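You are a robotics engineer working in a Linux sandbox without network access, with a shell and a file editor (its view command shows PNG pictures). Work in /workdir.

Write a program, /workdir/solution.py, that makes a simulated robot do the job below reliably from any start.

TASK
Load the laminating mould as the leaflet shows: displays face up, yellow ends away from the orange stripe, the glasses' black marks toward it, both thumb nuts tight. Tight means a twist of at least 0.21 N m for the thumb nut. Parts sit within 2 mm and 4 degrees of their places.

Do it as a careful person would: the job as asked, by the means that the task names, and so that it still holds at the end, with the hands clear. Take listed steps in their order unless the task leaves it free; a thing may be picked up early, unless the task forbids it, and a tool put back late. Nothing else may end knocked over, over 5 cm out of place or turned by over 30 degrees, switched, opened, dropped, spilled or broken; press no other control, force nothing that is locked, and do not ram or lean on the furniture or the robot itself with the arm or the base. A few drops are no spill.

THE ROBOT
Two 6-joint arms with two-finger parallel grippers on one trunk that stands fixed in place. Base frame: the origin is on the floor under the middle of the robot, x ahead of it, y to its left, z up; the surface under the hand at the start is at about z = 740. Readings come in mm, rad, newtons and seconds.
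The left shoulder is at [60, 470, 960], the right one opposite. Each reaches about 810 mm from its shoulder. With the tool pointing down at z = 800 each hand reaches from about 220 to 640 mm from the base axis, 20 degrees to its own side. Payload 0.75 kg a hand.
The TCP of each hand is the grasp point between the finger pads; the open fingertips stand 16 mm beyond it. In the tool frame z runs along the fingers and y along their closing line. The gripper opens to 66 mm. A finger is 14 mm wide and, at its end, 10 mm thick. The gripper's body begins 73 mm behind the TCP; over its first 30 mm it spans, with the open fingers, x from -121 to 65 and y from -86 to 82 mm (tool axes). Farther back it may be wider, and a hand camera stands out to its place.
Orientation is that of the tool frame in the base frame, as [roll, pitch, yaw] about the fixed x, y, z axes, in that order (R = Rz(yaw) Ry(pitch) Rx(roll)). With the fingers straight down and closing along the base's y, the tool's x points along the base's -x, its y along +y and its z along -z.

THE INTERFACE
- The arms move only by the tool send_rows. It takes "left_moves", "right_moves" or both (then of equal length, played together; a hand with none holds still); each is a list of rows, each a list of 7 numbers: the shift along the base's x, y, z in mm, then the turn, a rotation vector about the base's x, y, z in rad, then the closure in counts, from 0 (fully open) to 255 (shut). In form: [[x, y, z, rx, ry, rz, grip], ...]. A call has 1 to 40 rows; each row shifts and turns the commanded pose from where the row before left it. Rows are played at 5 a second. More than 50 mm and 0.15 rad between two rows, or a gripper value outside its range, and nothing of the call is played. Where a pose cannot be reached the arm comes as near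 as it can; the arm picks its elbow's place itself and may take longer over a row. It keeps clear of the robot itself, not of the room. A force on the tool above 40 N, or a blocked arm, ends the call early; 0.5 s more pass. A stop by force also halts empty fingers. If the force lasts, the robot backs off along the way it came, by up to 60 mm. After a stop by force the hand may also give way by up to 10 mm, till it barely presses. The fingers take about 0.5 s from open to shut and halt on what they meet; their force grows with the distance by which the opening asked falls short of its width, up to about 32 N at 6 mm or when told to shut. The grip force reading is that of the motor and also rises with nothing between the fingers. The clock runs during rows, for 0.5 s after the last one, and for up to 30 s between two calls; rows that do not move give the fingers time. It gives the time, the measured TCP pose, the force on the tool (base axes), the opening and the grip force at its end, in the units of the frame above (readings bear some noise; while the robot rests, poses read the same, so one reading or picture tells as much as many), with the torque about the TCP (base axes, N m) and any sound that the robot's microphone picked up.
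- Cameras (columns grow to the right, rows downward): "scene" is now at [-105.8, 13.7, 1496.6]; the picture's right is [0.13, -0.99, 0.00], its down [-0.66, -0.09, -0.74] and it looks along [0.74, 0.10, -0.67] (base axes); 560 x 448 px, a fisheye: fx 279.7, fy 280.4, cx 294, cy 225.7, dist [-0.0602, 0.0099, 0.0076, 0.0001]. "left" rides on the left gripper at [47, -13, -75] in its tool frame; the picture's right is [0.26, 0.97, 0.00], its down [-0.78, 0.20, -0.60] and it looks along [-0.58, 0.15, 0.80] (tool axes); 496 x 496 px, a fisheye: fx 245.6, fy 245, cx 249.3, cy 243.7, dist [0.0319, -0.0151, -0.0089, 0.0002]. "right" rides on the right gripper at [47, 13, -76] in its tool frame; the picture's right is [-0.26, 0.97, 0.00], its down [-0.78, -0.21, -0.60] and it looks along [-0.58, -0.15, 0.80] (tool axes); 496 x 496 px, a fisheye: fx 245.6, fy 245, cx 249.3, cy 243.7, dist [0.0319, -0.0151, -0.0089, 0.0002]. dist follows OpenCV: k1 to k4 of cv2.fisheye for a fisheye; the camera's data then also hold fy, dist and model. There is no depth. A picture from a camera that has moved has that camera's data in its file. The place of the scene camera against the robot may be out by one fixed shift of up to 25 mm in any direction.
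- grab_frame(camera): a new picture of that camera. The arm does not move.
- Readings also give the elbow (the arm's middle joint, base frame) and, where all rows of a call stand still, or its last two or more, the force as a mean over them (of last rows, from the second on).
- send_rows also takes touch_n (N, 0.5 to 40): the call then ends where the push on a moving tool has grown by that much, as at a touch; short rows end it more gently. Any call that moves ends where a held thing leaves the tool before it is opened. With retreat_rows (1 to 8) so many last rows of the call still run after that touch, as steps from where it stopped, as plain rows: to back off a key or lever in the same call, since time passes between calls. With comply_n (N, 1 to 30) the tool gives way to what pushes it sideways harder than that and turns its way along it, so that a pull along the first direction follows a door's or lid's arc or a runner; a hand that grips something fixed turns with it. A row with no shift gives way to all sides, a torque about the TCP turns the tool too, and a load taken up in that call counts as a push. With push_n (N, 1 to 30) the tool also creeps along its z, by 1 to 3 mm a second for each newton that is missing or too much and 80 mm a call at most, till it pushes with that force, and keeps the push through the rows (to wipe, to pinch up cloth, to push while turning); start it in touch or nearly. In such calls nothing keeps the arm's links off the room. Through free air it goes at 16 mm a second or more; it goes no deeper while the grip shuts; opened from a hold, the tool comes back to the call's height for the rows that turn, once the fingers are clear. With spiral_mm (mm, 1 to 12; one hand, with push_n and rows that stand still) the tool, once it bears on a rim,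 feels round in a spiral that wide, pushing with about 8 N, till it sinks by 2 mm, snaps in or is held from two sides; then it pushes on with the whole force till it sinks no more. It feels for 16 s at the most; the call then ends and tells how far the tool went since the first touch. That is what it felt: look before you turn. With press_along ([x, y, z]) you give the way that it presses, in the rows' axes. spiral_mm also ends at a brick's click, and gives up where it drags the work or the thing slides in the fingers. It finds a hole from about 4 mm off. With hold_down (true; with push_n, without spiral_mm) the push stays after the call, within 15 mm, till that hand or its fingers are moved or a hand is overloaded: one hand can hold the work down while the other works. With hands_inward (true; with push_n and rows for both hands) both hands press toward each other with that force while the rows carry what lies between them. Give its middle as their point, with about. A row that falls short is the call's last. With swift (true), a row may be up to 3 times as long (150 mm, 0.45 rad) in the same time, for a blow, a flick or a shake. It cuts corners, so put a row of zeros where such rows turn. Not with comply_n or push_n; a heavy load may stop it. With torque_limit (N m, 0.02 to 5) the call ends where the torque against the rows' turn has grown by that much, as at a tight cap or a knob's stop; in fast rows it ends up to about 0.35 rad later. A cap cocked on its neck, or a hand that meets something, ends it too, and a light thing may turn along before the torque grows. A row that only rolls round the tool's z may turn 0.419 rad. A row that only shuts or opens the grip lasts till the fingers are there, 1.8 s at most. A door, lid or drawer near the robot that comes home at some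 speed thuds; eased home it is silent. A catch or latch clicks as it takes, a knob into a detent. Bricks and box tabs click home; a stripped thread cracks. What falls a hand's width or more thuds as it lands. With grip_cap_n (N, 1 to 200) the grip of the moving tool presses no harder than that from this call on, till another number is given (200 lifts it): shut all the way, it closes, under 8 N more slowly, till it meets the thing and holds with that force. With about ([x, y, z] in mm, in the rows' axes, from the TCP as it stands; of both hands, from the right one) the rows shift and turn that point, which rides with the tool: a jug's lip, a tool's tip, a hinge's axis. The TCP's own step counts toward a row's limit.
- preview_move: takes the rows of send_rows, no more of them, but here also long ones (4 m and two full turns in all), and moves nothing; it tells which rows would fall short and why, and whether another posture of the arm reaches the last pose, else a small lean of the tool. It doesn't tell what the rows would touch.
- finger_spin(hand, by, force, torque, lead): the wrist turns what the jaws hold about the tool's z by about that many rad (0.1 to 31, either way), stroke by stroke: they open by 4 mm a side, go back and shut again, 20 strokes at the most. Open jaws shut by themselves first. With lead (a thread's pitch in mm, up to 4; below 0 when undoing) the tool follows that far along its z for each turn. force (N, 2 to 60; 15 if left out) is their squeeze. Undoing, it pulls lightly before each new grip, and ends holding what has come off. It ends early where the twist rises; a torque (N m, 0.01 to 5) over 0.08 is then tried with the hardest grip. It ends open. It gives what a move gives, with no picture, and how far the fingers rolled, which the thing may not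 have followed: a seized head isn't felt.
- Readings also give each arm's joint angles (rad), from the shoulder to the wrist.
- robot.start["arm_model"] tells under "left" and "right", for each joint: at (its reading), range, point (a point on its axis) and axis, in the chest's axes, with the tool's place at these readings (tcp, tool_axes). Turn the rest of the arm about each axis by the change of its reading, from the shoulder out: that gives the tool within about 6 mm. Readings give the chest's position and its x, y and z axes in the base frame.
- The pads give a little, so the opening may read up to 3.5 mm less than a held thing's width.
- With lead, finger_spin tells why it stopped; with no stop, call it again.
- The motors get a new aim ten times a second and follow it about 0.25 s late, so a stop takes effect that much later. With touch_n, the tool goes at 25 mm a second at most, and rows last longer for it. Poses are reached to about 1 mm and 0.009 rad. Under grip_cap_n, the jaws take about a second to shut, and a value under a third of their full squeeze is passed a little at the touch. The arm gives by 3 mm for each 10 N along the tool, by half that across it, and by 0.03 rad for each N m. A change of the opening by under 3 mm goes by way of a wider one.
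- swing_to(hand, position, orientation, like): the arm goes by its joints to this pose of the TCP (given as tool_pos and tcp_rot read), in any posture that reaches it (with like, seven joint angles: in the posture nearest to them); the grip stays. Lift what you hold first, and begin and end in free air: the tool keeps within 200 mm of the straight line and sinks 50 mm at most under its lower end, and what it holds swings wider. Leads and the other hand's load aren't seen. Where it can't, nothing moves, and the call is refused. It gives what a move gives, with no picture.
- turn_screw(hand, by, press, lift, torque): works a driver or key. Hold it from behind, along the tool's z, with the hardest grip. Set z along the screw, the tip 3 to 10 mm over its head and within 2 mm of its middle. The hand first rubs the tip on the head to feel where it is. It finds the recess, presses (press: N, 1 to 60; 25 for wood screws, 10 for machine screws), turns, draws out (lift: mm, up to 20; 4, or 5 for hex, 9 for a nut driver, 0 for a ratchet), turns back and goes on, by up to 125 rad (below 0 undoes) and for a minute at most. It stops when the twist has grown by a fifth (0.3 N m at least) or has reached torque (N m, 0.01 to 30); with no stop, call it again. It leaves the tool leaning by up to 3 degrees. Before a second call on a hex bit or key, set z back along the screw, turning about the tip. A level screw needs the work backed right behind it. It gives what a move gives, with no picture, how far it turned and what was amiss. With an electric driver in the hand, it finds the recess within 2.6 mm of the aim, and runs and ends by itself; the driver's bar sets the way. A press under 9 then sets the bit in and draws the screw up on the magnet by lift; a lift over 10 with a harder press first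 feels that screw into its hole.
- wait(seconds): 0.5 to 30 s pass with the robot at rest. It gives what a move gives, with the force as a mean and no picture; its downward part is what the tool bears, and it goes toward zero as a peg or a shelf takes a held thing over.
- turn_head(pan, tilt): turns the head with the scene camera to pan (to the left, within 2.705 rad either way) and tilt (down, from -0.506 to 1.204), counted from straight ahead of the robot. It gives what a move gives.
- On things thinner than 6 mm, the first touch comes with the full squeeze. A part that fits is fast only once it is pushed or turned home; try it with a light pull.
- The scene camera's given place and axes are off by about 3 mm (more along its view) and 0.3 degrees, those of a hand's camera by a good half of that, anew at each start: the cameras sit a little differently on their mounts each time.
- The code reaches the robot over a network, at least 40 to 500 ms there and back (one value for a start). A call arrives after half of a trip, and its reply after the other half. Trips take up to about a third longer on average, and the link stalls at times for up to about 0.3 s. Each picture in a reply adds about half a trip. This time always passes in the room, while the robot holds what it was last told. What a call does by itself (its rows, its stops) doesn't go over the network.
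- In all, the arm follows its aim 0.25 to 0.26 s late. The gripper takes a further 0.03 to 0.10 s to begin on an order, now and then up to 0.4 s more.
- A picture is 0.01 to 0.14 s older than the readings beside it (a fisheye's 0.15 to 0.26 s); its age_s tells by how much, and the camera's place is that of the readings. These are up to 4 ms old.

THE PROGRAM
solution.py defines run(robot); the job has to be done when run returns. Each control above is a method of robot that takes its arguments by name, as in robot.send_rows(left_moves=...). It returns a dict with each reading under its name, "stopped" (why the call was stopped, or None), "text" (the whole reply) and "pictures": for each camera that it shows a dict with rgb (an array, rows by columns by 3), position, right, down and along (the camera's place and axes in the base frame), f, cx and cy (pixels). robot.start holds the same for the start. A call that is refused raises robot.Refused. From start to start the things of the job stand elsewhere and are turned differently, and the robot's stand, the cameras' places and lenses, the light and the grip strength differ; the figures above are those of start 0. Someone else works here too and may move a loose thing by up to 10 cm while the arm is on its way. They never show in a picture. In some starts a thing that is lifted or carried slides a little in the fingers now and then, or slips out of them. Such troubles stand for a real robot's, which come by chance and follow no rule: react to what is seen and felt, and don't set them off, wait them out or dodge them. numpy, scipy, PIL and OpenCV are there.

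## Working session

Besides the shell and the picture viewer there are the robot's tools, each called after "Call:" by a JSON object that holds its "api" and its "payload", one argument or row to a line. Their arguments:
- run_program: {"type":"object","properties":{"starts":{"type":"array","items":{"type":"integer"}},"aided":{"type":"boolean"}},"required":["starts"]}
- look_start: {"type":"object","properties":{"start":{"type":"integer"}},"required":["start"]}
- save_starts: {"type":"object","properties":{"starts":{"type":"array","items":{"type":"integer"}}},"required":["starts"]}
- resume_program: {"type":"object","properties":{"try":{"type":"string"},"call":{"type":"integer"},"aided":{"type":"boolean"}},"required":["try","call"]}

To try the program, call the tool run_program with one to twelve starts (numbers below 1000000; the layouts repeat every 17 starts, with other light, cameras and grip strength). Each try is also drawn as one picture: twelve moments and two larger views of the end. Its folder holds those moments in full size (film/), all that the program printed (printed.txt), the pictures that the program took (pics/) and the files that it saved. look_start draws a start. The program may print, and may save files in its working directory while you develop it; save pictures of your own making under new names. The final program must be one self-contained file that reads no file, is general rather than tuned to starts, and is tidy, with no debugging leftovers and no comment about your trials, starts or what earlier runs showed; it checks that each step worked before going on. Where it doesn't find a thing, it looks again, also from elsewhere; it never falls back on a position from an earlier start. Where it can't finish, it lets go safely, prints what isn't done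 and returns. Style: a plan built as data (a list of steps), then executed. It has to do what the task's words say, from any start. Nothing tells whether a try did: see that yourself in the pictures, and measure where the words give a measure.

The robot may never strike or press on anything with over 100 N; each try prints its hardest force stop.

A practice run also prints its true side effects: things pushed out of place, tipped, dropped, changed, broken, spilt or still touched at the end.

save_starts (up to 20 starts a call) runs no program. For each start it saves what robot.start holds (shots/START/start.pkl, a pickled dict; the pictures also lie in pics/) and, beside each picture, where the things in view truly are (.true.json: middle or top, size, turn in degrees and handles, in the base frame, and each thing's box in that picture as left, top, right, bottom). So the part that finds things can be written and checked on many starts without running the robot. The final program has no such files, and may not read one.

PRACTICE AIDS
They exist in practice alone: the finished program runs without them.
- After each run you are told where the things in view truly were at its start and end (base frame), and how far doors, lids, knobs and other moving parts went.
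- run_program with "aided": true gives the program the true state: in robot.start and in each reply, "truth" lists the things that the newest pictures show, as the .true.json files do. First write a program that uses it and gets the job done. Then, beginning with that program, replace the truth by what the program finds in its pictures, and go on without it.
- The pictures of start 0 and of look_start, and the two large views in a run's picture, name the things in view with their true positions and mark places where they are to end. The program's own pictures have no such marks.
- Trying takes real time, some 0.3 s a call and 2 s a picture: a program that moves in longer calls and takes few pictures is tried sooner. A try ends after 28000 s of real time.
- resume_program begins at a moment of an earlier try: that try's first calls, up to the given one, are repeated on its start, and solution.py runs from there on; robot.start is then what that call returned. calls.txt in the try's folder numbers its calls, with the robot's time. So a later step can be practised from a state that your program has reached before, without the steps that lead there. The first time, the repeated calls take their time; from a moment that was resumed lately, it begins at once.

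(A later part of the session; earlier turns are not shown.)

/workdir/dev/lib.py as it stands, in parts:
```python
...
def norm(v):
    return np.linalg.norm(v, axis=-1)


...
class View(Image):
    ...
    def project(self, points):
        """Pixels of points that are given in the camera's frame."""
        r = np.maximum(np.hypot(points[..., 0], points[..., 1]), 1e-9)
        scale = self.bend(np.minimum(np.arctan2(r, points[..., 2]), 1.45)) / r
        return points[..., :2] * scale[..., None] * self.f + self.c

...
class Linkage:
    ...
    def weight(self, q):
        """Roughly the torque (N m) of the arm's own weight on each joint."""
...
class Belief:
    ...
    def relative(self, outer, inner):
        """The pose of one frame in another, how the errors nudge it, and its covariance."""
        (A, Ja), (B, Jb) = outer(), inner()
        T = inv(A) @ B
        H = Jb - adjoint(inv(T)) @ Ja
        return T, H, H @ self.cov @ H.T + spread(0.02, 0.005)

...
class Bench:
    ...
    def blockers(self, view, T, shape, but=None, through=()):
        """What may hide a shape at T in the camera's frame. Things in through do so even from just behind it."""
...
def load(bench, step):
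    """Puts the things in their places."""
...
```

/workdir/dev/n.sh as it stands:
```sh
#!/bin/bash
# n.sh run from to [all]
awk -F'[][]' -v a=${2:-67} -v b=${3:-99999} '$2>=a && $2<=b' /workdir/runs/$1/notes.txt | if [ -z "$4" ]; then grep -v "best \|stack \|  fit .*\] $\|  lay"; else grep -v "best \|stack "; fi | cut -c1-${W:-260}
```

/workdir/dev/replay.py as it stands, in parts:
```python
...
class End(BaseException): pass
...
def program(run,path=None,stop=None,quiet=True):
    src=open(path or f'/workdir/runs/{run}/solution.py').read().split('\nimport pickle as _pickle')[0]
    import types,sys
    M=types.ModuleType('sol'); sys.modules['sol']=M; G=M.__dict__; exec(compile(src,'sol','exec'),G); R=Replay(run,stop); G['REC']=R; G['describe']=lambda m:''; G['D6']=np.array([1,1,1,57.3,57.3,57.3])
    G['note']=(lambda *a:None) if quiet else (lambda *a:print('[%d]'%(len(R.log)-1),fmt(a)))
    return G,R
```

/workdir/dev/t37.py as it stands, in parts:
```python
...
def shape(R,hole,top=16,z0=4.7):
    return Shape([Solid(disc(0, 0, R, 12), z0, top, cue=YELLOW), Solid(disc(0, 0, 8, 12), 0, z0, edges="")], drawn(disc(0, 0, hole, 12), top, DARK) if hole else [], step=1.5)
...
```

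```bash
cd /workdir/dev && export OMP_NUM_THREADS=1 OPENBLAS_NUM_THREADS=1 && W=150 ./n.sh 023_start48 415 437 all | head -30; W=150 ./n.sh 023_start48 468 507 all | head -42
```

```text
[417]   fit press plate share 0.83 sup 822 cost 2.95 [ 1.26 -1.61 -0.38  0.31 -0.37 -0.1 ] 
[417] MOVE pla(365,-45,35.6)R 0.0/0.0 p0,0,17 =(365,-78,31)
[420]   fit press plate share 0.87 sup 896 cost 6.81 [ 0.2   0.59 -1.11  0.4   0.34 -0.18] 
[420] MOVE pla(365,-45,35.6)R* 0.0/0.0 p0,0,17 =(365,-78,31)
[422]   fit press plate share 0.85 sup 990 cost 4.04 [ 0.24  0.01 -0.82  0.2   0.25 -0.09] 
[425] settled 0.37
[426] down 0 [ 0.72  0.73 -1.74 -0.15  0.17  0.1 ] [-2.6, -2.9, 0.5]
[427] closed 19.90 32.70 [ 0.72  0.73 -1.74 -0.15  0.17  0.1 ]
[429]   fit press plate share 0.83 sup 892 cost 1.91 [ 0.24 -1.07 -2.   -0.42  0.33  0.02] 
[429] in hand 19.90 [ 0.19 -1.03 -1.9  -0.42  0.29  0.02] 0.00
[429] MOVE pla(361,-50,59.8)RH 0.0/0.0 p0,0,18 =(365,-78,31)
[431]   fit press plate share 0.87 sup 937 cost 0.45 [ 0.16  0.05 -0.18 -0.12  0.05 -0.01] 
[431]   fit mould share 0.96 sup 89 cost 9.09 [-0.   15.36 -0.08  0.02  0.01 -0.06] 
[433] settled 0.39
[435]   fit press plate share 0.85 sup 912 cost 15.39 [-0.33  0.72  0.17  1.25  0.78  0.1 ] 
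[435]   fit mould share 0.23 sup 96 cost 6.65 [-1.31  2.38 -0.42  0.11  0.04  0.  ] BAD
[435]   fit mould share 0.96 sup 90 cost 13.37 [ 0.03 18.6  -0.07  0.03  0.01 -0.09] 
[435] lowered 1 [ 2.81 17.02 14.98  0.74 -0.23 -0.04] 17.31 16.24 [-3.4, -3.1, 13.8]
[437] settled 0.82
[471]   fit press plate share 0.85 sup 924 cost 0.14 [-0.09  0.06  0.09 -0.1   0.03 -0.01] 
[471]   fit mould share 0.56 sup 123 cost 7.08 [-0.38 -5.28 -0.26 -0.05 -0.01 -0.02] 
[473] settled 3.08
[475]   fit press plate share 0.86 sup 880 cost 22.35 [ 0.18  0.2  -2.27  3.32 -0.45 -0.23] 
[475]   fit mould share 0.47 sup 307 cost 14.83 [ 0.49  2.6  -0.91  0.   -0.04 -0.05] 
[475] lowered 1 [-1.09 -0.68 14.81  3.65  0.06 -0.13] 1.68 18.86 [-4.1, -4.8, 17.6]
[478] settled 0.51
[480]   fit press plate share 0.55 sup 546 cost 10.44 [-0.55 -0.53 -0.91  0.75 -0.4  -0.01] 
[480]   fit mould share 0.61 sup 339 cost 2.54 [ 0.38  0.96  0.93  0.12  0.02 -0.05] 
[480] lowered 1 [-2.65  2.15  7.53  1.17  0.31 -0.14] 3.65 9.42 [-1.4, 1.5, 5.7]
[482] settled 0.23
[484]   fit press plate share 0.86 sup 883 cost 15.29 [ 0.56  0.07  0.07 -0.27 -0.67 -0.37] 
[484]   fit mould share 0.61 sup 314 cost 0.73 [-0.02  0.45 -0.21  0.    0.01 -0.04] 
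[484] lowered 1 [-0.54  0.69 14.86  0.31  0.19 -0.08] 1.02 15.58 [-3.7, -3.0, 20.5]
[485] settled 0.62
[487]   fit press plate share 0.54 sup 525 cost 5.59 [-0.42 -0.01 -0.17  0.93 -0.23  0.13] 
[487]   fit mould share 0.61 sup 339 cost 1.99 [ 0.2   0.56  0.75 -0.01  0.13  0.04] 
[487] lowered 1 [-2.41  2.12  6.97  1.65  0.56 -0.01] 3.24 9.88 [-0.9, 2.8, 6.4]
[489] settled 0.92
[491]   fit press plate share 0.54 sup 529 cost 4.32 [-0.13  0.31  0.14  0.66 -0.37 -0.13] 
[491]   fit mould share 0.62 sup 337 cost 3.27 [ 0.87 -0.21  0.63 -0.11 -0.03 -0.02] 
[491] lowered 1 [-2.26  1.9   7.36  1.5   0.52 -0.04] 3.02 10.04 [0.1, 2.2, 7.0]
[493] settled 0.64
[495]   fit press plate share 0.53 sup 525 cost 4.76 [ 0.03  0.58  0.32  0.76 -0.43  0.06] 
[495]   fit mould share 0.64 sup 338 cost 4.78 [ 1.14 -0.07  0.09 -0.07  0.11 -0.01] 
[495] lowered 1 [-2.34  2.01  8.19  1.64  0.93 -0.16] 3.32 11.86 [0.6, 4.2, 7.2]
[496] TROUBLE the press plate did not go in
[496] MOVE pla(362,-78,54.5)RH 0.0/0.0 l-0.10 r-0.02 p0,0,17 =(362,-78,31)
[499]   fit press plate share 0.88 sup 895 cost 20.58 [-0.13  0.33 -0.21 -0.08  1.   -0.  ] 
[499]   fit mould share 0.85 sup 334 cost 17.79 [-0.95  2.88 -0.47  0.24  0.25 -0.09] 
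[500] settled 0.92
[502]   fit press plate share 0.58 sup 577 cost 17.29 [ 0.43 -0.04  0.45 -1.26  0.53 -0.46] 
[502]   fit mould share 0.80 sup 351 cost 29.70 [-0.46  3.52 -0.97  0.16 -0.02 -0.11] 
[502] lowered 1 [ 1.68 -0.46  7.19 -1.77 -0.25 -0.14] 1.92 9.62 [-0.2, 1.7, 6.5]
[504] settled 0.47
[506]   fit press plate share 0.86 sup 841 cost 15.07 [-0.25 -0.04  0.32  0.56  0.75  0.28] 
[506]   fit mould share 0.82 sup 400 cost 18.46 [-0.49  2.22 -1.19  0.13 -0.23  0.09] 
[506] lowered 1 [-0.31 -0.11  1.37  0.35 -0.01 -0.08] 0.50 1.76 [1.2, -0.1, -1.7]
```

```bash
cd /workdir && sed -n 1,200p src/50_arm.py
```

```text
# ---------------------------------------------------------------- driving an arm

class Servo:
    """Learns how far the command has to lead the joints, for their sag and their friction."""

    def __init__(self, linkage, q):
        self.linkage = linkage
        self.sag = -np.array([0, 3.2, 3.0, 12.0, 10.0, 0]) / 1000
        self.band = np.array([5.3, 12.5, 6.2, 2.6, 2.3, 5.3]) / 1000
        self.aim = self.command(q, 0)
        self.cov = np.diag(np.r_[np.zeros(6), 0.3 * self.sag, 0.2 * self.band + 0.0005] ** 2)
        self.doubt(4.0)

    def doubt(self, mm):
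        self.cov[:6, :6] += spread(mm, mm / 7)

    def command(self, q, ways):
        """The pose to ask for, so that the joints get to q, each moving its way (-1, 0 or 1)."""
        c = np.clip(q + self.sag * self.linkage.weight(q) + self.band * ways, self.linkage.low, self.linkage.high - 0.004)
        return self.linkage.tool(c)

    def learn(self, aim, q, ways):
        """Compares the joints with the command that led them there."""
        weight, c = self.linkage.weight(q), self.linkage.solve(aim)
        axes = np.eye(6)
        axes[:3, :3] = aim[:3, :3].T
        joints = np.linalg.solve(self.linkage.jacobian(c), axes)
        H = np.c_[-joints, np.diag(weight), np.diag(ways)]
        miss = c - q - self.sag * weight - self.band * ways
        noise = np.diag(np.where(ways == 0, self.band + 0.001, 0.0013) ** 2) + joints @ spread(0.6, 0.14) @ joints.T
        if miss @ np.linalg.solve(H @ self.cov @ H.T + noise, miss) > 20:
            self.doubt(3.0)
        gain = self.cov @ H.T @ np.linalg.inv(H @ self.cov @ H.T + noise)
        self.cov -= gain @ H @ self.cov
        d = gain @ miss
        self.aim = pose(self.aim[:3, :3] @ rot(d[3:6]), self.aim[:3, 3] + d[:3])
        self.sag, self.band = self.sag + d[6:12], np.maximum(self.band + d[12:], 0.001)


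class Arm:
    """One arm with its hand and camera. Poses are true ones, postures are readings."""

    PLAY = np.diag((np.array([0.8, 0.8, 1.0, 1.5, 1.5, 1.5]) / 1000) ** 2)

    def __init__(self, robot, hand, belief):
        self.robot, self.hand, self.belief = robot, hand, belief
        start = robot.start
        self.linkage = Linkage(start["arm_model"][hand], np.round(np.array(start["chest position"]), -1))
        self.read(start)
        self.servo = Servo(self.linkage, self.q)
        self.grip, self.load, self.hold = 0, None, None
        side = np.sign(self.linkage.shoulder[1])
        self.parked = self.linkage.solve(pose(rot((0, 0, 0.5 * side)) @ DOWN, self.linkage.shoulder + [210, 130 * side, 60]))
        self.lens = View(start["pictures"][hand])
        self.eye = self.mount = inv(self.linkage.tool(self.q)) @ self.lens.T
        # The errors: each joint's offset, its play just now, its give under the arm's weight; the camera's mount.
        self.error = np.zeros((3, 6))
        deviations = np.r_[[0.02, 0.02, 0.02, 0.04, 0.04, 0.04], np.zeros(6), [0, 0.001, 0.001, 0.01, 0.01, 0], [1.8, 1.8, 2.5], [0.005] * 3]
        belief.enrol(self, np.diag(deviations ** 2))
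        belief.reset(self.slot[6:12], self.PLAY)
        self.find_fingers(self.lens)
        mask_gripper(self.lens, self.eye, OPEN)

    def correct(self, d):
        self.error += d[:18].reshape(3, 6)
        self.eye = self.eye @ nudge(d[18:])

    def read(self, reply):
        self.q = self.linkage.angles(reply[self.hand + "_joint angles"])
        self.gap = reply[self.hand + "_finger_gap"]
        self.twist = reply[self.hand + "_moment"] @ self.linkage.tool(self.q)[:3, 2]
        self.reply = reply

    def bias(self, q):
        return self.error[0] + self.error[2] * self.linkage.weight(q)

    def pose_at(self, q):
        return self.linkage.tool(q + self.bias(q))

    def solve(self, T):
        q = self.linkage.solve(T)
        return q - self.bias(q)

    def frame(self, earlier=None):
        """The tool's frame now, or in an earlier posture."""
        q, play = (self.q, 1) if earlier is None or earlier is self.q else (earlier, 0)
        q = q + self.bias(q) + play * self.error[1]
        J, joints = np.zeros((6, len(self.belief.cov))), self.linkage.jacobian(q)
        J[:, self.slot[:18]] = np.c_[joints, play * joints, joints * self.linkage.weight(q)]
        return self.linkage.tool(q), J

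    def camera(self, earlier=None):
        return self.belief.step(self.frame(earlier), self.eye, self.slot[18:])

    @property
    def T(self):
        return self.frame()[0]

    def load_points(self):
        """The outside of what the hand holds, in the tool frame."""
        return apply(self.load.local, np.r_[skin(self.load.shape), self.load.shape.corners]) if self.load else None

    def find_fingers(self, view):
        """Learns how the camera sits on the hand from the fingers in its picture."""
        T, _, cov = self.belief.relative(self.camera, self.frame)
        found = fit(view, finger_lines(self.gap), T, cov + spread(0.3, 0.3))
        if found and found.share > 0.3:
            self.belief.learn(self.camera, self.frame, found.T, found.info, spread(0.3, 0.3))

    def picture(self):
        """A picture of the hand's camera, taken once the arm has come to rest."""
        for _ in range(3):
            view = View(self.robot.grab_frame(camera=self.hand)["pictures"][self.hand], functools.partial(self.camera, self.q))
            if norm(between(self.linkage.tool(self.q) @ self.mount, view.T)[:3]) < 9:
                break
            self.take(self.robot.wait(seconds=0.5))
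        mask_gripper(view, self.eye, self.gap)
        return view

    def send(self, aims, grips, **options):
        """Plays commanded poses. Tells whether all of them were played."""
        rows = []
        for aim, grip in zip(aims, grips):
            step = np.r_[aim[:3, 3] - self.servo.aim[:3, 3], rotvec(aim[:3, :3] @ self.servo.aim[:3, :3].T)]
            parts = int(max(norm(step[:3]) / 49, norm(step[3:]) / 0.148)) + 1
            rows += [[*(step / parts).tolist(), int(grip)]] * parts
            self.servo.aim, self.grip = aim, grip
        for first in range(0, len(rows), 40):
            self.take(self.robot.send_rows(**{self.hand + "_moves": rows[first:first + 40]}, **options))
            if self.reply["stopped"] or "out of reach" in self.reply["text"]:
                self.lose_aim()
                if self.load and "left the tool" in self.reply["text"]:
                    raise Lost(self.load)
                return False
        return True

    def take(self, reply):
        before = self.q
        self.read(reply)
        moved = np.flatnonzero(np.abs(self.q - before) > 0.002)
        self.error[1, moved] = 0
        self.belief.reset(self.slot[6 + moved], self.PLAY[np.ix_(moved, moved)])
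        self.servo.doubt(min(1.0, 0.1 + 1.5 * np.abs(self.q - before).max()))

    def lose_aim(self):
        self.servo.aim = self.linkage.tool(self.q)
        self.servo.doubt(6.0)

    def follow(self, path, pace, free=True):
        """Moves through the postures, at pace mm a row at the most and gently at both ends."""
        path = np.vstack([self.q, path])
        tools = self.linkage.tool(path)
        steps = np.maximum(norm(np.diff(tools[:, :3, 3], axis=0)), 330 * norm(np.diff(tools[:, :3, :3], axis=0)).max(1))
        run = np.r_[0, np.cumsum(steps + 1e-6)]
        marks, stride = [0.0], 0.0
        while marks[-1] < run[-1]:
            stride = min(pace, 2.2 * stride + 6, 0.6 * (run[-1] - marks[-1]) + 1.5)
            marks.append(marks[-1] + stride)
        path = np.array([np.interp(marks, run, joint) for joint in path.T]).T
        recent = path[1:] - path[np.maximum(np.arange(len(path) - 1) - 2, 0)]
        ahead = path[np.minimum(np.arange(1, len(path)) + 2, len(path) - 1)] - path[:-1]
        ways = np.where(np.abs(ahead) > 0.004, np.sign(ahead), np.sign(recent) * (np.abs(recent) > 0.0012))
        aims = list(self.servo.command(path[1:], ways))
        lead = aims[-1]
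        aims += [lead, self.servo.command(path[-1], 0)] if free else [lead]
        before = self.q
        played = self.send(aims, [self.grip] * len(aims))
        if played and free:
            self.servo.learn(lead, self.q, ways[-1] * (np.abs(self.q - before) > 0.001))
        return played

    def line(self, T):
        """Postures along the straight way to a pose."""
        start = self.pose_at(self.q)
        d = between(start, T)
        count = int(max(norm(d[:3]) / 5, norm(d[3:]) / 0.03)) + 1
        return self.solve(np.array([start @ nudge(d * (k + 1) / count) for k in range(count)]))

    def settle(self, T, within=1.0, tries=2):
        """Brings the tool to a pose close by. Gives how far off it stays (mm; height and turn count less)."""
        for attempt in range(tries + 1):
            off = np.hypot(norm((self.T - T)[:3, 3] * [1, 1, 0.25]), 40 * norm(between(self.T, T)[3:]))
            if off < within or attempt == tries:
                return off
            self.follow(self.line(T) - self.error[1], 12)

    def roll(self, angle, step, lead, **options):
        """Turns the hand about its axis, step rad a row, and advances by lead mm for each turn. Tells whether it got there."""
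        angles = np.linspace(0, angle, int(angle / step) + 2)[1:]
        aims = [self.servo.aim @ flat(0, 0, lead * a / (2 * np.pi), a) for a in angles]
        return self.send(aims, [self.grip] * len(aims), **options)

    def stay(self, rows, **options):
        """Lets the robot move the tool by feel, after which its aim is no longer known."""
        self.send([self.servo.aim] * rows, [self.grip] * rows, **options)
        self.lose_aim()

    def jaws(self, gap, rows=2, **options):
        grip = round(255 * (1 - np.clip(gap / OPEN, 0, 1)))
```

```bash
cd /workdir/runs && for d in 020_start* 021_start* 023_start*; do [ -f $d/notes.txt ] && awk -v d=$d '/MOVE pla.*H.*=\(/{on=1} /seat press|MOVE pla.*>\(/{on=0} on&&/fit mould/{s=s" "$5"/"$7($NF=="BAD"?"x":"")} on&&/lowered/{s=s" L"} END{print substr(d,2,2)"_"substr(d,10), substr(s,1,150)}' $d/notes.txt; done
```

```text
20_17  0.54/246 0.52/133 L 0.50/223 0.85/214 0.85/212 L 0.85/269x 0.47/318 0.46/318 L 0.52/345 0.51/173 0.50/175 L 0.12/42x 0.22/85x 0.45/139 0.41/75 L 0.56
20_19  0.72/281 0.70/353 L 0.68/306 0.63/103 0.83/136 L 0.62/173 0.98/44x 0.99/35x L 0.67/484 0.64/456 L 0.43/244x 0.70/166 0.55/143 0.55/135 0.57/148 0.58/
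20_20 
20_21  0.59/290 0.61/259 L 0.29/160x 0.48/257 0.57/275 0.63/304 L 0.61/294 L 0.61/261 L 0.47/255 L 0.53/162 0.61/112 L 0.62/113 L 0.58/105 L 0.64/89 L 0.64/
20_22 
20_23 
20_24  0.58/280 0.55/232 L 0.43/226 0.64/379 0.46/188 L 0.59/348 0.67/207 0.67/171 L 0.77/113 0.83/77 L 0.75/131 0.60/328 0.52/300 L 0.46/198 0.51/138 0.56/
20_25  0.74/56x 0.73/56x 0.76/17x 0.68/16x 0.66/34x 0.65/34x 0.65/243 0.61/56x 0.65/96 L 0.54/104 L L L L L L 0.62/39x 0.64/39x 0.65/227 0.60/43x 0.61/44x 0
21_18  0.60/227 0.60/213 L 0.63/292
21_26 
21_27  0.79/304 0.84/318 L 0.75/351
21_28  0.61/311 0.66/372 L 0.49/267
21_29 
21_30  0.55/277 0.59/341 L 0.53/271
21_31  0.59/295 0.62/348 L 0.48/266
21_32  0.58/298 0.58/309 L 0.49/257
21_33  0.59/298 0.61/295 L 0.30/73x 0.41/164x L 0.50/270
21_34  0.62/273 0.52/131 L 0.56/247
21_39  0.43/170 0.35/94x 0.29/71x L 0.53/239
21_42  0.51/246 0.50/209 L 0.47/254
23_40  0.65/261 0.68/327 L 0.66/283
23_41  0.64/257 0.65/315 L 0.66/298
23_43  0.57/292 0.53/322 L 0.53/395
23_44  0.67/265 0.72/288 L 0.69/316
23_46  0.56/357 0.77/395 0.25/222x 0.34/320x 0.48/352x 0.20/116x 0.29/187x 0.61/237 0.47/99x 0.59/456 0.56/281 0.52/290 0.54/127 0.09/48x 0.18/136x 0.26/204
23_47  0.59/244 0.64/317 L 0.59/275
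23_48  0.96/89 0.23/96x 0.96/90 L 0.49/141 L 0.56/123 0.47/307 L 0.61/339 L 0.61/314 L 0.61/339 L 0.62/337 L 0.64/338 L 0.85/334 0.80/351 L 0.82/400 L 0.80/
23_49  0.80/318 0.77/300 L 0.70/324
23_50 
23_59  0.56/268 0.59/335 L 0.56/278x 0.48/264x
```

```bash
cd /workdir && sed -n 60,150p src/35_fit.py; cd dev; python v2.py 023_48:429-444
```

```text
class Fit:
    T: np.ndarray           # pose in the camera's frame
    info: np.ndarray        # inverse covariance that the picture alone gives
    length: float           # of the edges that should be seen, in pixels
    support: float          # of those that were found
    cost: float             # squared distance from the prior, in standard deviations

    @property
    def share(self):
        return self.support / self.length


def search(view, shape, T, cov, blockers, keep=3):
    """The few poses near T at which the shape's edges lie best on those of the picture."""
    e = Edges(view, shape, T, blockers, most=220)
    if len(e.index) < 8:
        return []
    random = np.random.default_rng(0)
    stiffness = e.J.T @ e.J / len(e.J)
    wander = np.sqrt(np.trace(stiffness @ cov))
    if wander < 1.0:
        return [T]
    prior = np.linalg.inv(cov)
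    facing = np.rint(np.arctan2(e.inward[:, 1], e.inward[:, 0]) * 8 / np.pi).astype(int) % 16
    weight = e.weight / e.weight.sum() / 255
    flow = e.flow.astype(np.float32)
    corner = np.maximum(e.pixels.min(0) - 3 * wander - 6, -1).round()
    span = np.minimum(e.pixels.max(0) + 3 * wander + 6, view.clear.shape[::-1]) - corner

    @functools.cache
    def maps(cue, cell):
        return view.edge_maps(cue, corner, (span / cell).astype(int) + 2, cell)

    def score(d, blur):
        d, cell = d.astype(np.float32), round(blur / 1.3)
        x, y = (np.clip((e.pixels[:, k] - corner[k] + d @ flow[:, k].T) / cell + 0.5, 0, span[k] / cell + 1).astype(int) for k in (0, 1))
        total = -0.004 * ((d @ prior) * d).sum(1)
        for cue in np.unique(e.cue):
            k = e.cue == cue
            total += maps(cue, cell)[facing[k], y[:, k], x[:, k]] @ weight[k]
        return total

    def distinct(d, blur, count):
        d = d[np.argsort(-score(d, blur))[:400]]
        chosen = []
        while len(d) and len(chosen) < count:
            chosen.append(d[0])
            d = d[(((d - d[0]) @ stiffness) * (d - d[0])).sum(1) > (0.6 * blur) ** 2]
        return np.array(chosen)

    blurs = [b for b in (5.0, 2.5, 1.3) if b < max(wander, 1.4)]
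    d = random.standard_normal((int(np.clip(300 * wander, 600, 4000)), 6)) @ np.linalg.cholesky(cov).T * 1.2
    d[0] = 0
    for blur, count in zip(blurs, (24, 12, 8)[-len(blurs):]):
        d = distinct(d, blur, count)
        for size in (1.0, 0.7, 0.5, 0.35):
            steps = np.linalg.cholesky(np.linalg.inv(prior + 6 * stiffness / (size * 1.5 * blur) ** 2))
            tries = d[:, None] + random.standard_normal((len(d), 40, 6)) @ steps.T
            tries[:, 0] = d
            d = tries[np.arange(len(d)), score(tries.reshape(-1, 6), blur).reshape(len(d), -1).argmax(1)]
    return [T @ nudge(x) for x in distinct(d, 1.3, keep)]


def refine(view, shape, T, start, cov, blockers):
    """Draws the pose from start onto the nearest edges; T and cov are the prior."""
    prior, now = np.linalg.inv(cov), start
    for reach in (4.0, 3.0, 2.0, 1.5):
        e = Edges(view, shape, now, blockers)
        if len(e.index) < 8:
            return None
        offset, contrast = e.find(view, reach)
        strength = contrast ** 2 / (contrast ** 2 + 5.0 ** 2)
        trust = e.weight / (3.0 + e.weight.sum() / 150) / 0.3 ** 2
        d, back = np.zeros(6), between(now, T)
        for _ in range(4):
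            close = 1 / (1 + ((offset - e.J @ d) / (0.3 * reach)) ** 2)
            w = strength * close * trust
            info = e.J.T @ (e.J * w[:, None])
            d = np.linalg.solve(info + prior, e.J.T @ (w * offset) + prior @ back)
        now = now @ nudge(d)
    found = strength * np.exp(-((offset - e.J @ d) / 1.0) ** 2)
    expected = np.maximum(found, 1 - 0.8 * e.dazzled(view))
    back = between(T, now)
    return Fit(now, info, expected @ e.weight, found @ e.weight, back @ prior @ back)


def fit(view, shape, T, cov, blockers=()):
    """The best pose of the shape near T, or None where too little of it is in the picture."""
    fits = [refine(view, shape, T, start, cov, blockers) for start in search(view, shape, T, cov, blockers)]
    return max((f for f in fits if f), key=lambda f: f.share - 0.003 * f.cost, default=None)
```

View /workdir/pics/a.png

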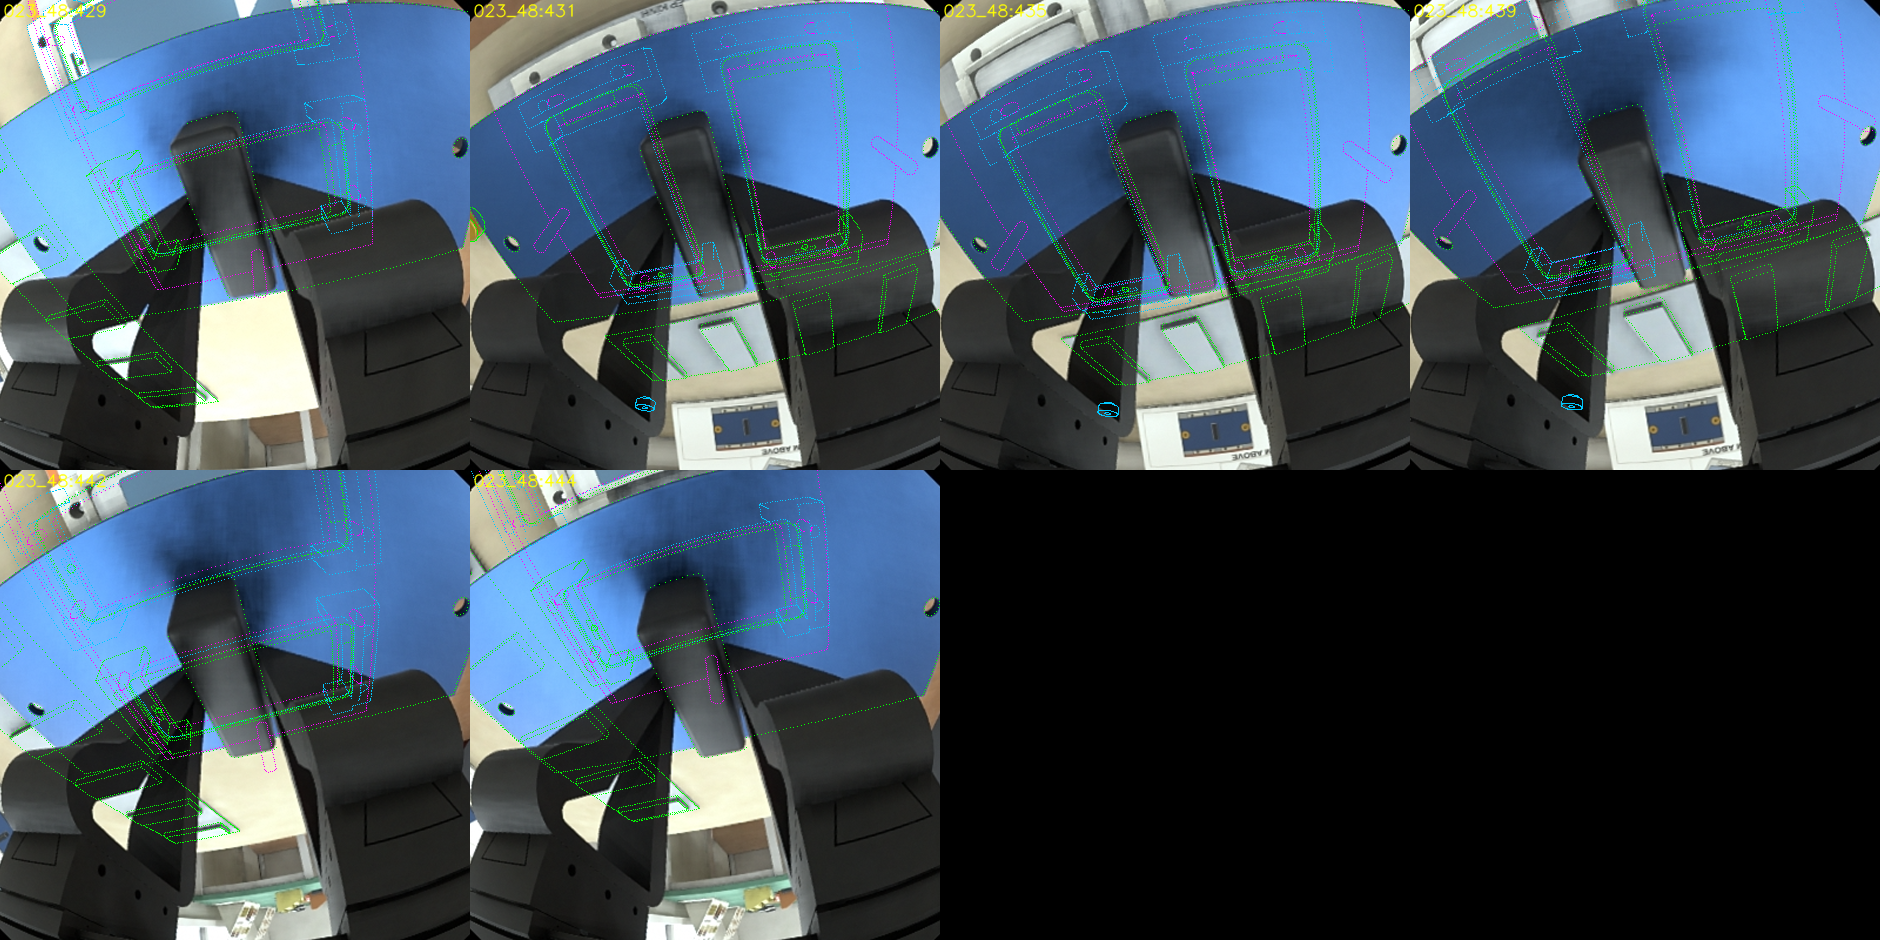

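```bash
cd /workdir/dev && export OMP_NUM_THREADS=1 OPENBLAS_NUM_THREADS=1 && sed -n 1,58p ../src/35_fit.py; cat > /tmp/q.py <<'EOF'
from replay import *
import cv2
G,R=program('023_start48',stop=433)
sm=G['see_mould']
def s2(bench,view):
    if len(R.log)>=431:
        T,_,cov=bench.belief.relative(view.camera,bench.mould.frame)
        bl=bench.blockers(view,T,bench.mould.shape,bench.mould)
        for b in (bl,()):
            e=G['Edges'](view,bench.mould.shape,T,b); print(len(e.index),e.weight.sum())
        print(np.sqrt(np.diag(cov)))
        im=np.array(view.rgb)[...,::-1].copy(); im[view.clear==0]//=2
        for p in view.project(G['apply'](T,bench.mould.shape.points)): cv2.circle(im,tuple(int(x) for x in p),0,(255,0,255))
        for p in G['Edges'](view,bench.mould.shape,T,bl).pixels: cv2.circle(im,tuple(int(x) for x in p),1,(0,255,0))
        cv2.imwrite('../pics/a.png',cv2.resize(im,None,fx=1.6,fy=1.6)); raise End()
    return sm(bench,view)
G['see_mould']=s2
try: G['run'](R)
except End: pass
EOF
PYTHONPATH=. python /tmp/q.py
```

```text
# ---------------------------------------------------------------- fitting a shape to a picture

def unhidden(view, points, blockers):
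    """Which of the points, given in the camera's frame, the picture shows."""
    keep = view.shows(view.project(points))
    for body, place, margin, beyond in blockers:
        back = inv(place)
        keep[keep] = ~body.hides(back[:3, 3], apply(back, points[keep] * (1 + beyond)), margin)
    return keep


class Edges:
    """The edge samples of a shape as they should appear, for its pose T in the camera's frame."""

    def __init__(self, view, shape, T, blockers=(), most=700):
        eye = inv(T)[:3, 3]
        i = shape.visible(eye)
        points = apply(T, shape.points[i])
        pixels = view.project(points)
        pick = np.flatnonzero(unhidden(view, points, blockers))
        stride = max(1.0, len(pick) / most)
        pick = pick[(np.arange(int(len(pick) / stride)) * stride).astype(int)]
        self.index = i = i[pick]
        self.pixels, points = pixels[pick], points[pick]
        moved = np.stack([view.project(points + 0.01 * axis) - self.pixels for axis in T[:3, :3].T], 2) / 0.01
        self.flow = np.concatenate([moved, np.cross(shape.points[i][:, None], moved)], 2)
        along = np.einsum("nij,nj->ni", moved, shape.along[i])
        self.weight = np.minimum(norm(along) * shape.length[i] * stride, 8.0)
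        self.along = unit(along)
        self.inward = self.along[:, ::-1] * [1, -1]
        outward = np.einsum("nij,nj->ni", moved, shape.outward[i])
        self.inward *= np.where((outward * self.inward).sum(1) > 0, -1, 1)[:, None]
        self.J = np.einsum("ni,nij->nj", self.inward, self.flow)
        sight = eye - shape.points[i]
        outline = (sight * shape.n1[i]).sum(1) * (sight * shape.n2[i]).sum(1) < 0
        self.cue = np.where(outline | shape.marked[i], shape.cue[i], ANY)

    def find(self, view, reach):
        """Offset and contrast of the likeliest edge of the picture across each sample."""
        s = np.arange(-reach - 0.75, reach + 0.76, 0.25)
        line = self.pixels[:, None] + s[:, None] * self.inward[:, None]
        profile = sum(view.sample(line + k * self.along[:, None]) for k in (-1, 0, 1)) / 3
        step, s = profile[:, 4:] - profile[:, :-4], s[3:-3]
        size = np.where(self.cue[:, None] == ANY, norm(step) / 1.73, np.einsum("nkc,nc->nk", step, MIXES[self.cue]))
        a, b, c = size[:, :-2], size[:, 1:-1], size[:, 2:]
        rank = np.where((b >= a) & (b > c) & (b > 1.5), np.sqrt(np.abs(b)) * np.exp(-(s / reach) ** 2), 0)
        best = np.arange(len(rank)), rank.argmax(1)
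        a, b, c = a[best], b[best], c[best]
        offset = s[best[1]] + 0.25 * np.clip(0.5 * (a - c) / np.minimum(a - 2 * b + c, -1e-6), -1, 1)
        return offset, np.where(rank[best] > 0, b, 0)

    def dazzled(self, view):
        """For each sample, from 0 to 1: whether the picture is too bright there to show an edge."""
        line = self.pixels[:, None] + np.array([[-1.5], [0], [1.5]]) * self.inward[:, None]
        return np.clip((view.sample(line).mean(2).min(1) - 236) / 10, 0, 1)

Traceback (most recent call last):
  File "/tmp/q.py", line 2, in <module>
    import cv2
ModuleNotFoundError: No module named 'cv2'
```

View /workdir/pics/a.png

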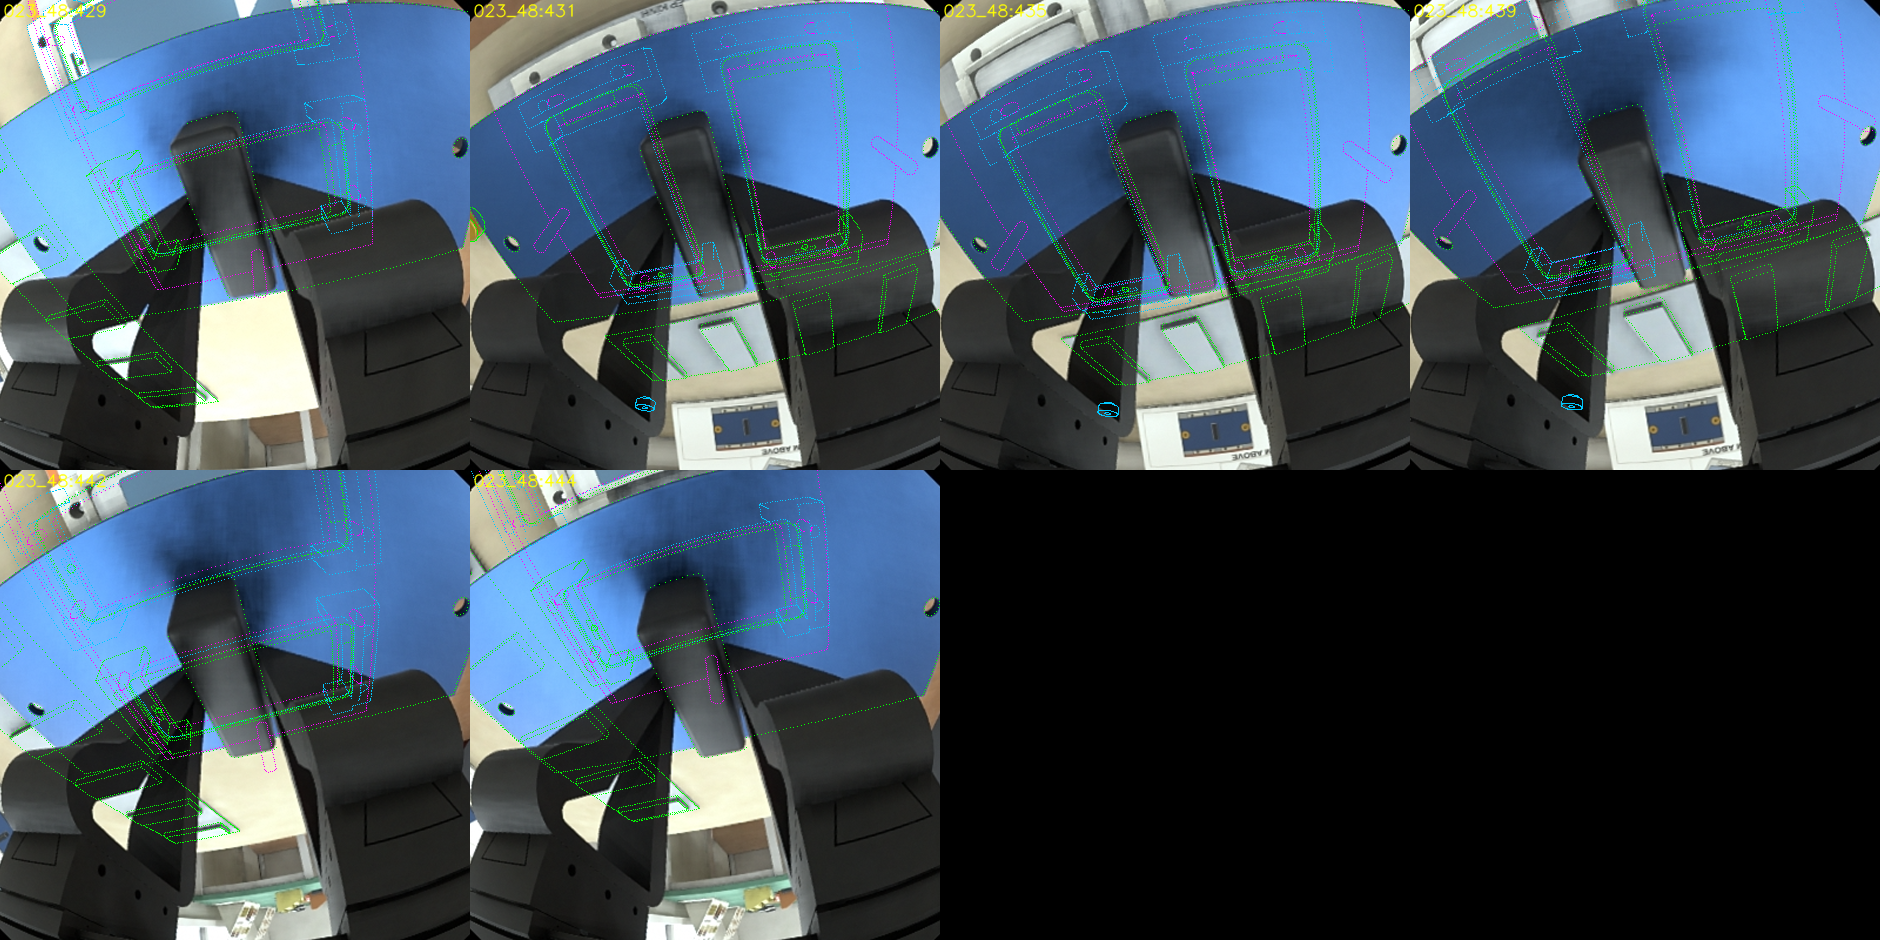

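```bash
cd /workdir/dev && export OMP_NUM_THREADS=1 OPENBLAS_NUM_THREADS=1 && cp /tmp/q.py q.py && python q.py
```

```text
135 396.8433350309108
700 1994.22206205854
[5.08280088e+00 5.08531960e+00 4.95028317e-01 1.65545969e-03
 1.85530310e-03 3.52197579e-02]
```

```bash
cd /workdir/dev && export OMP_NUM_THREADS=1 OPENBLAS_NUM_THREADS=1 && grep -n "see_mould" ../src/* | cut -c1-150 && cat ../src/55_ground.py | sed -n 1,109p
```

```text
../src/80_handling.py:103:def see_mould(bench, view):
../src/80_handling.py:201:            see_mould(bench, view)
../src/80_handling.py:212:        if not on_mould or see_mould(bench, view):
../src/80_handling.py:257:        see_mould(bench, view)
../src/80_handling.py:294:    if not see_mould(bench, view):
../src/80_handling.py:338:        see_mould(bench, look_at(bench, arm, nut))

# ---------------------------------------------------------------- room to move

def along_edges(corners, step):
    """Points on the lines between all corners of a convex body, one for each cell of that size."""
    pairs = np.array(list(itertools.combinations(corners, 2)))
    t = np.linspace(0, 1, 2 + int(2 * norm(pairs[:, 0] - pairs[:, 1]).max() / step))[:, None]
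    points = np.r_[corners, (pairs[:, :1] + t * (pairs[:, 1:] - pairs[:, :1])).reshape(-1, 3)]
    return points[np.unique(np.floor(points / step), axis=0, return_index=True)[1]]


@functools.cache
def skin(shape):
    """Points on the underside of a shape."""
    low, high = shape.corners.min(0), shape.corners.max(0)
    grid = lattice(*(np.linspace(a + 0.3, b - 0.3, int((b - a) / 6) + 2) for a, b in zip(low[:2], high[:2])), (0,))
    columns = grid[:, None] + np.outer(np.arange(0, high[2]), [0, 0, 1])
    inside = shape.depth(columns.reshape(-1, 3) + [0, 0, 0.05]).reshape(len(grid), -1) > 0
    return columns[np.arange(len(grid)), inside.argmax(1)][inside.any(1)]


def lattice(*axes):
    return np.array(list(itertools.product(*axes)), float)


TIP = 16.5
FINGERTIP = lattice(np.linspace(-7, 7, 5), np.linspace(0, 10, 4), (TIP, 10, 3))
FINGER = np.vstack([along_edges(part, 8.0) for part in FINGER_PARTS])
FINGER = np.r_[FINGER[FINGER[:, 2] < 0], lattice((-7, 0, 7), (0, 5, 10), (-4, -11))]
BODY = lattice(np.linspace(-121, 65, 12), np.linspace(-86, 86, 11), (-73, -103))


SHEET_FACE = lattice(np.linspace(-28.7, 28.7, 29), np.linspace(-62.7, 62.7, 41), (0,))
SHEET_FACE = SHEET_FACE[norm(np.maximum(np.abs(SHEET_FACE[:, :2]) - [22.6, 56.6], 0)) < 6.4]


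def both_fingers(points, gap):
    return np.r_[on_finger(points, 1, gap), on_finger(points, -1, gap)]


def fingertips(*gaps):
    return np.vstack([both_fingers(FINGERTIP, gap) for gap in gaps])


def near_trunk(tools):
    """Whether the hand comes so near to the robot's body that the arm may stop short."""
    return tools[..., 0, :] @ [-30, 0, -80, 1] < 262


class Ground:
    """A map of the things' heights, one cell to a millimetre."""

    CORNER, SIZE = np.array([50, -850]), (900, 1700)

    def __init__(self, things, floor=TABLE):
        self.maps = {0: np.full(self.SIZE, floor, np.float32)}
        for thing in things:
            self.paint(thing.shape, thing.T)

    def paint(self, shape, T):
        for solid in shape.solids:
            corners = apply(T, solid.points)[:, :2] - self.CORNER
            low, high = np.maximum(corners.min(0).astype(int), 0), np.minimum(corners.max(0).astype(int) + 2, self.SIZE)
            if (high <= low).any():
                continue
            inside = np.zeros(high - low, np.uint8)
            cv2.fillConvexPoly(inside, cv2.convexHull(np.rint((corners - low)[:, ::-1]).astype(np.int32)), 1)
            i, j = np.nonzero(inside)
            planes = solid.planes * [1, 1, 1, -1] @ inv(T)
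            planes = planes[planes[:, 2] > 0.3]
            z = (-(np.c_[i, j] + low + self.CORNER) @ planes[:, :2].T - planes[:, 3]) / planes[:, 2]
            np.maximum.at(self.maps[0], (i + low[0], j + low[1]), z.min(1, initial=apply(T, solid.points)[:, 2].max()))

    def height(self, points, grow=0):
        """The greatest height within grow mm of each point."""
        if grow not in self.maps:
            self.maps[grow] = cv2.dilate(self.maps[0], cv2.getStructuringElement(cv2.MORPH_ELLIPSE, (2 * grow + 1,) * 2))
        i, j = (np.clip(points[..., k] + (0.5 - self.CORNER[k]), 0, self.SIZE[k] - 1).astype(np.int32) for k in (0, 1))
        return self.maps[grow][i, j]

    def over(self, T, points, grow):
        """For each pose, how high the points that ride on it stay over the ground."""
        least = []
        for part in np.array_split(np.float32(T).reshape(-1, 4, 4), 1 + T.size * len(points) // 4_000_000):
            placed = np.float32(points) @ np.swapaxes(part[:, :3, :3], 1, 2) + part[:, None, :3, 3]
            least.append((placed[..., 2] - self.height(placed, grow)).min(-1))
        return np.concatenate(least).reshape(T.shape[:-2])[()]

    def over_hand(self, T, gap, grow=2):
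        """The same for the hand without its fingertips."""
        return np.minimum(self.over(T, both_fingers(FINGER, gap), grow + 1), self.over(T, BODY, 12) - 4)

    def over_all(self, T, gap, load=None, grow=12):
        points = fingertips(gap)
        if load is not None:
            points = np.r_[points, load]
        return np.minimum(self.over(T, points, grow), self.over_hand(T, gap, grow - 1))

    def resting(self, T, stiffness, load=(0, 0, 0), face=SHEET_FACE):
        """The pose near T in which a sheet lies on the ground, when it is loaded at a point; stiffness keeps its tilt near that of T."""
        points = apply(T, face)
        rises = np.float32(np.c_[self.height(points) - T[2, 3], T[:2, 3] - points[:, :2]])
        start = slope = -T[:2, 2] / T[2, 2]
        for step in (0.025, 0.006, 0.0015):
            slopes = slope + step * lattice(range(-4, 5), range(-4, 5))
            heights = (np.float32(np.c_[np.ones(len(slopes)), slopes]) @ rises.T).max(1)
            best = (heights + slopes @ (T[:2, :3] @ load) + stiffness * norm(slopes - start) ** 2).argmin()
            slope = slopes[best]
        return pose(rot(np.cross(T[:3, 2], unit(np.r_[-slope, 1]))) @ T[:3, :3], T[:3, 3] + [0, 0, heights[best]])
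```

```bash
cd /workdir/dev && export OMP_NUM_THREADS=1 OPENBLAS_NUM_THREADS=1 && cat > t66.py <<'EOF'
import pickle,glob,numpy as np,sys
for d in sorted(glob.glob('../runs/02[013]_start*')):
    try: L=pickle.load(open(d+'/log.pkl','rb'))
    except Exception: continue
    out=[]
    for name in ('mould','sheet rest'):
        P=[(i,np.array(t['centre'][:2])) for i,e in enumerate(L) for t in e[2].get('truth') or [] if name in t['name']]
        if P: 
            d0=[np.linalg.norm(p-P[0][1]) for i,p in P]; out.append('%.0f'%max(d0))
    print(d[9:].replace('start','')+':'+'/'.join(out),end='  ')
EOF
python t66.py
```

```text
20_17:453/2  20_19:458/1  20_20:463/0  20_21:461/0  20_22:455/0  20_23:473/0  20_24:439/1  20_25:470/0  21_18:445/0  21_26:449/0  21_27:453/1  21_28:455/1  21_29:466/0  21_32:447/0  21_33:451/0  21_34:453/1  21_39:455/0  21_42:470/0  23_40:472/1  23_41:439/2  23_43:449/1  23_44:453/1  23_46:466/1  23_47:445/6  23_48:459/1  23_49:447/1  23_50:451/0  23_59:470/0  
```

```bash
cd /workdir/dev && export OMP_NUM_THREADS=1 OPENBLAS_NUM_THREADS=1 && sed -i "s/if name in t\['name'\]/if name in t['name'] and 'leaf' not in t['name']/" t66.py && python t66.py
```

```text
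20_17:2/2  20_19:1/1  20_20:0/0  20_21:4/0  20_22:0/0  20_23:0/0  20_24:1/1  20_25:0/0  21_18:1/0  21_26:0/0  21_27:1/1  21_28:1/1  21_29:0/0  21_32:1/0  21_33:2/0  21_34:1/1  21_39:1/0  21_42:1/0  23_40:1/1  23_41:1/2  23_43:3/1  23_44:1/1  23_46:0/1  23_47:1/6  23_48:2/1  23_49:0/1  23_50:0/0  23_59:2/0  
```

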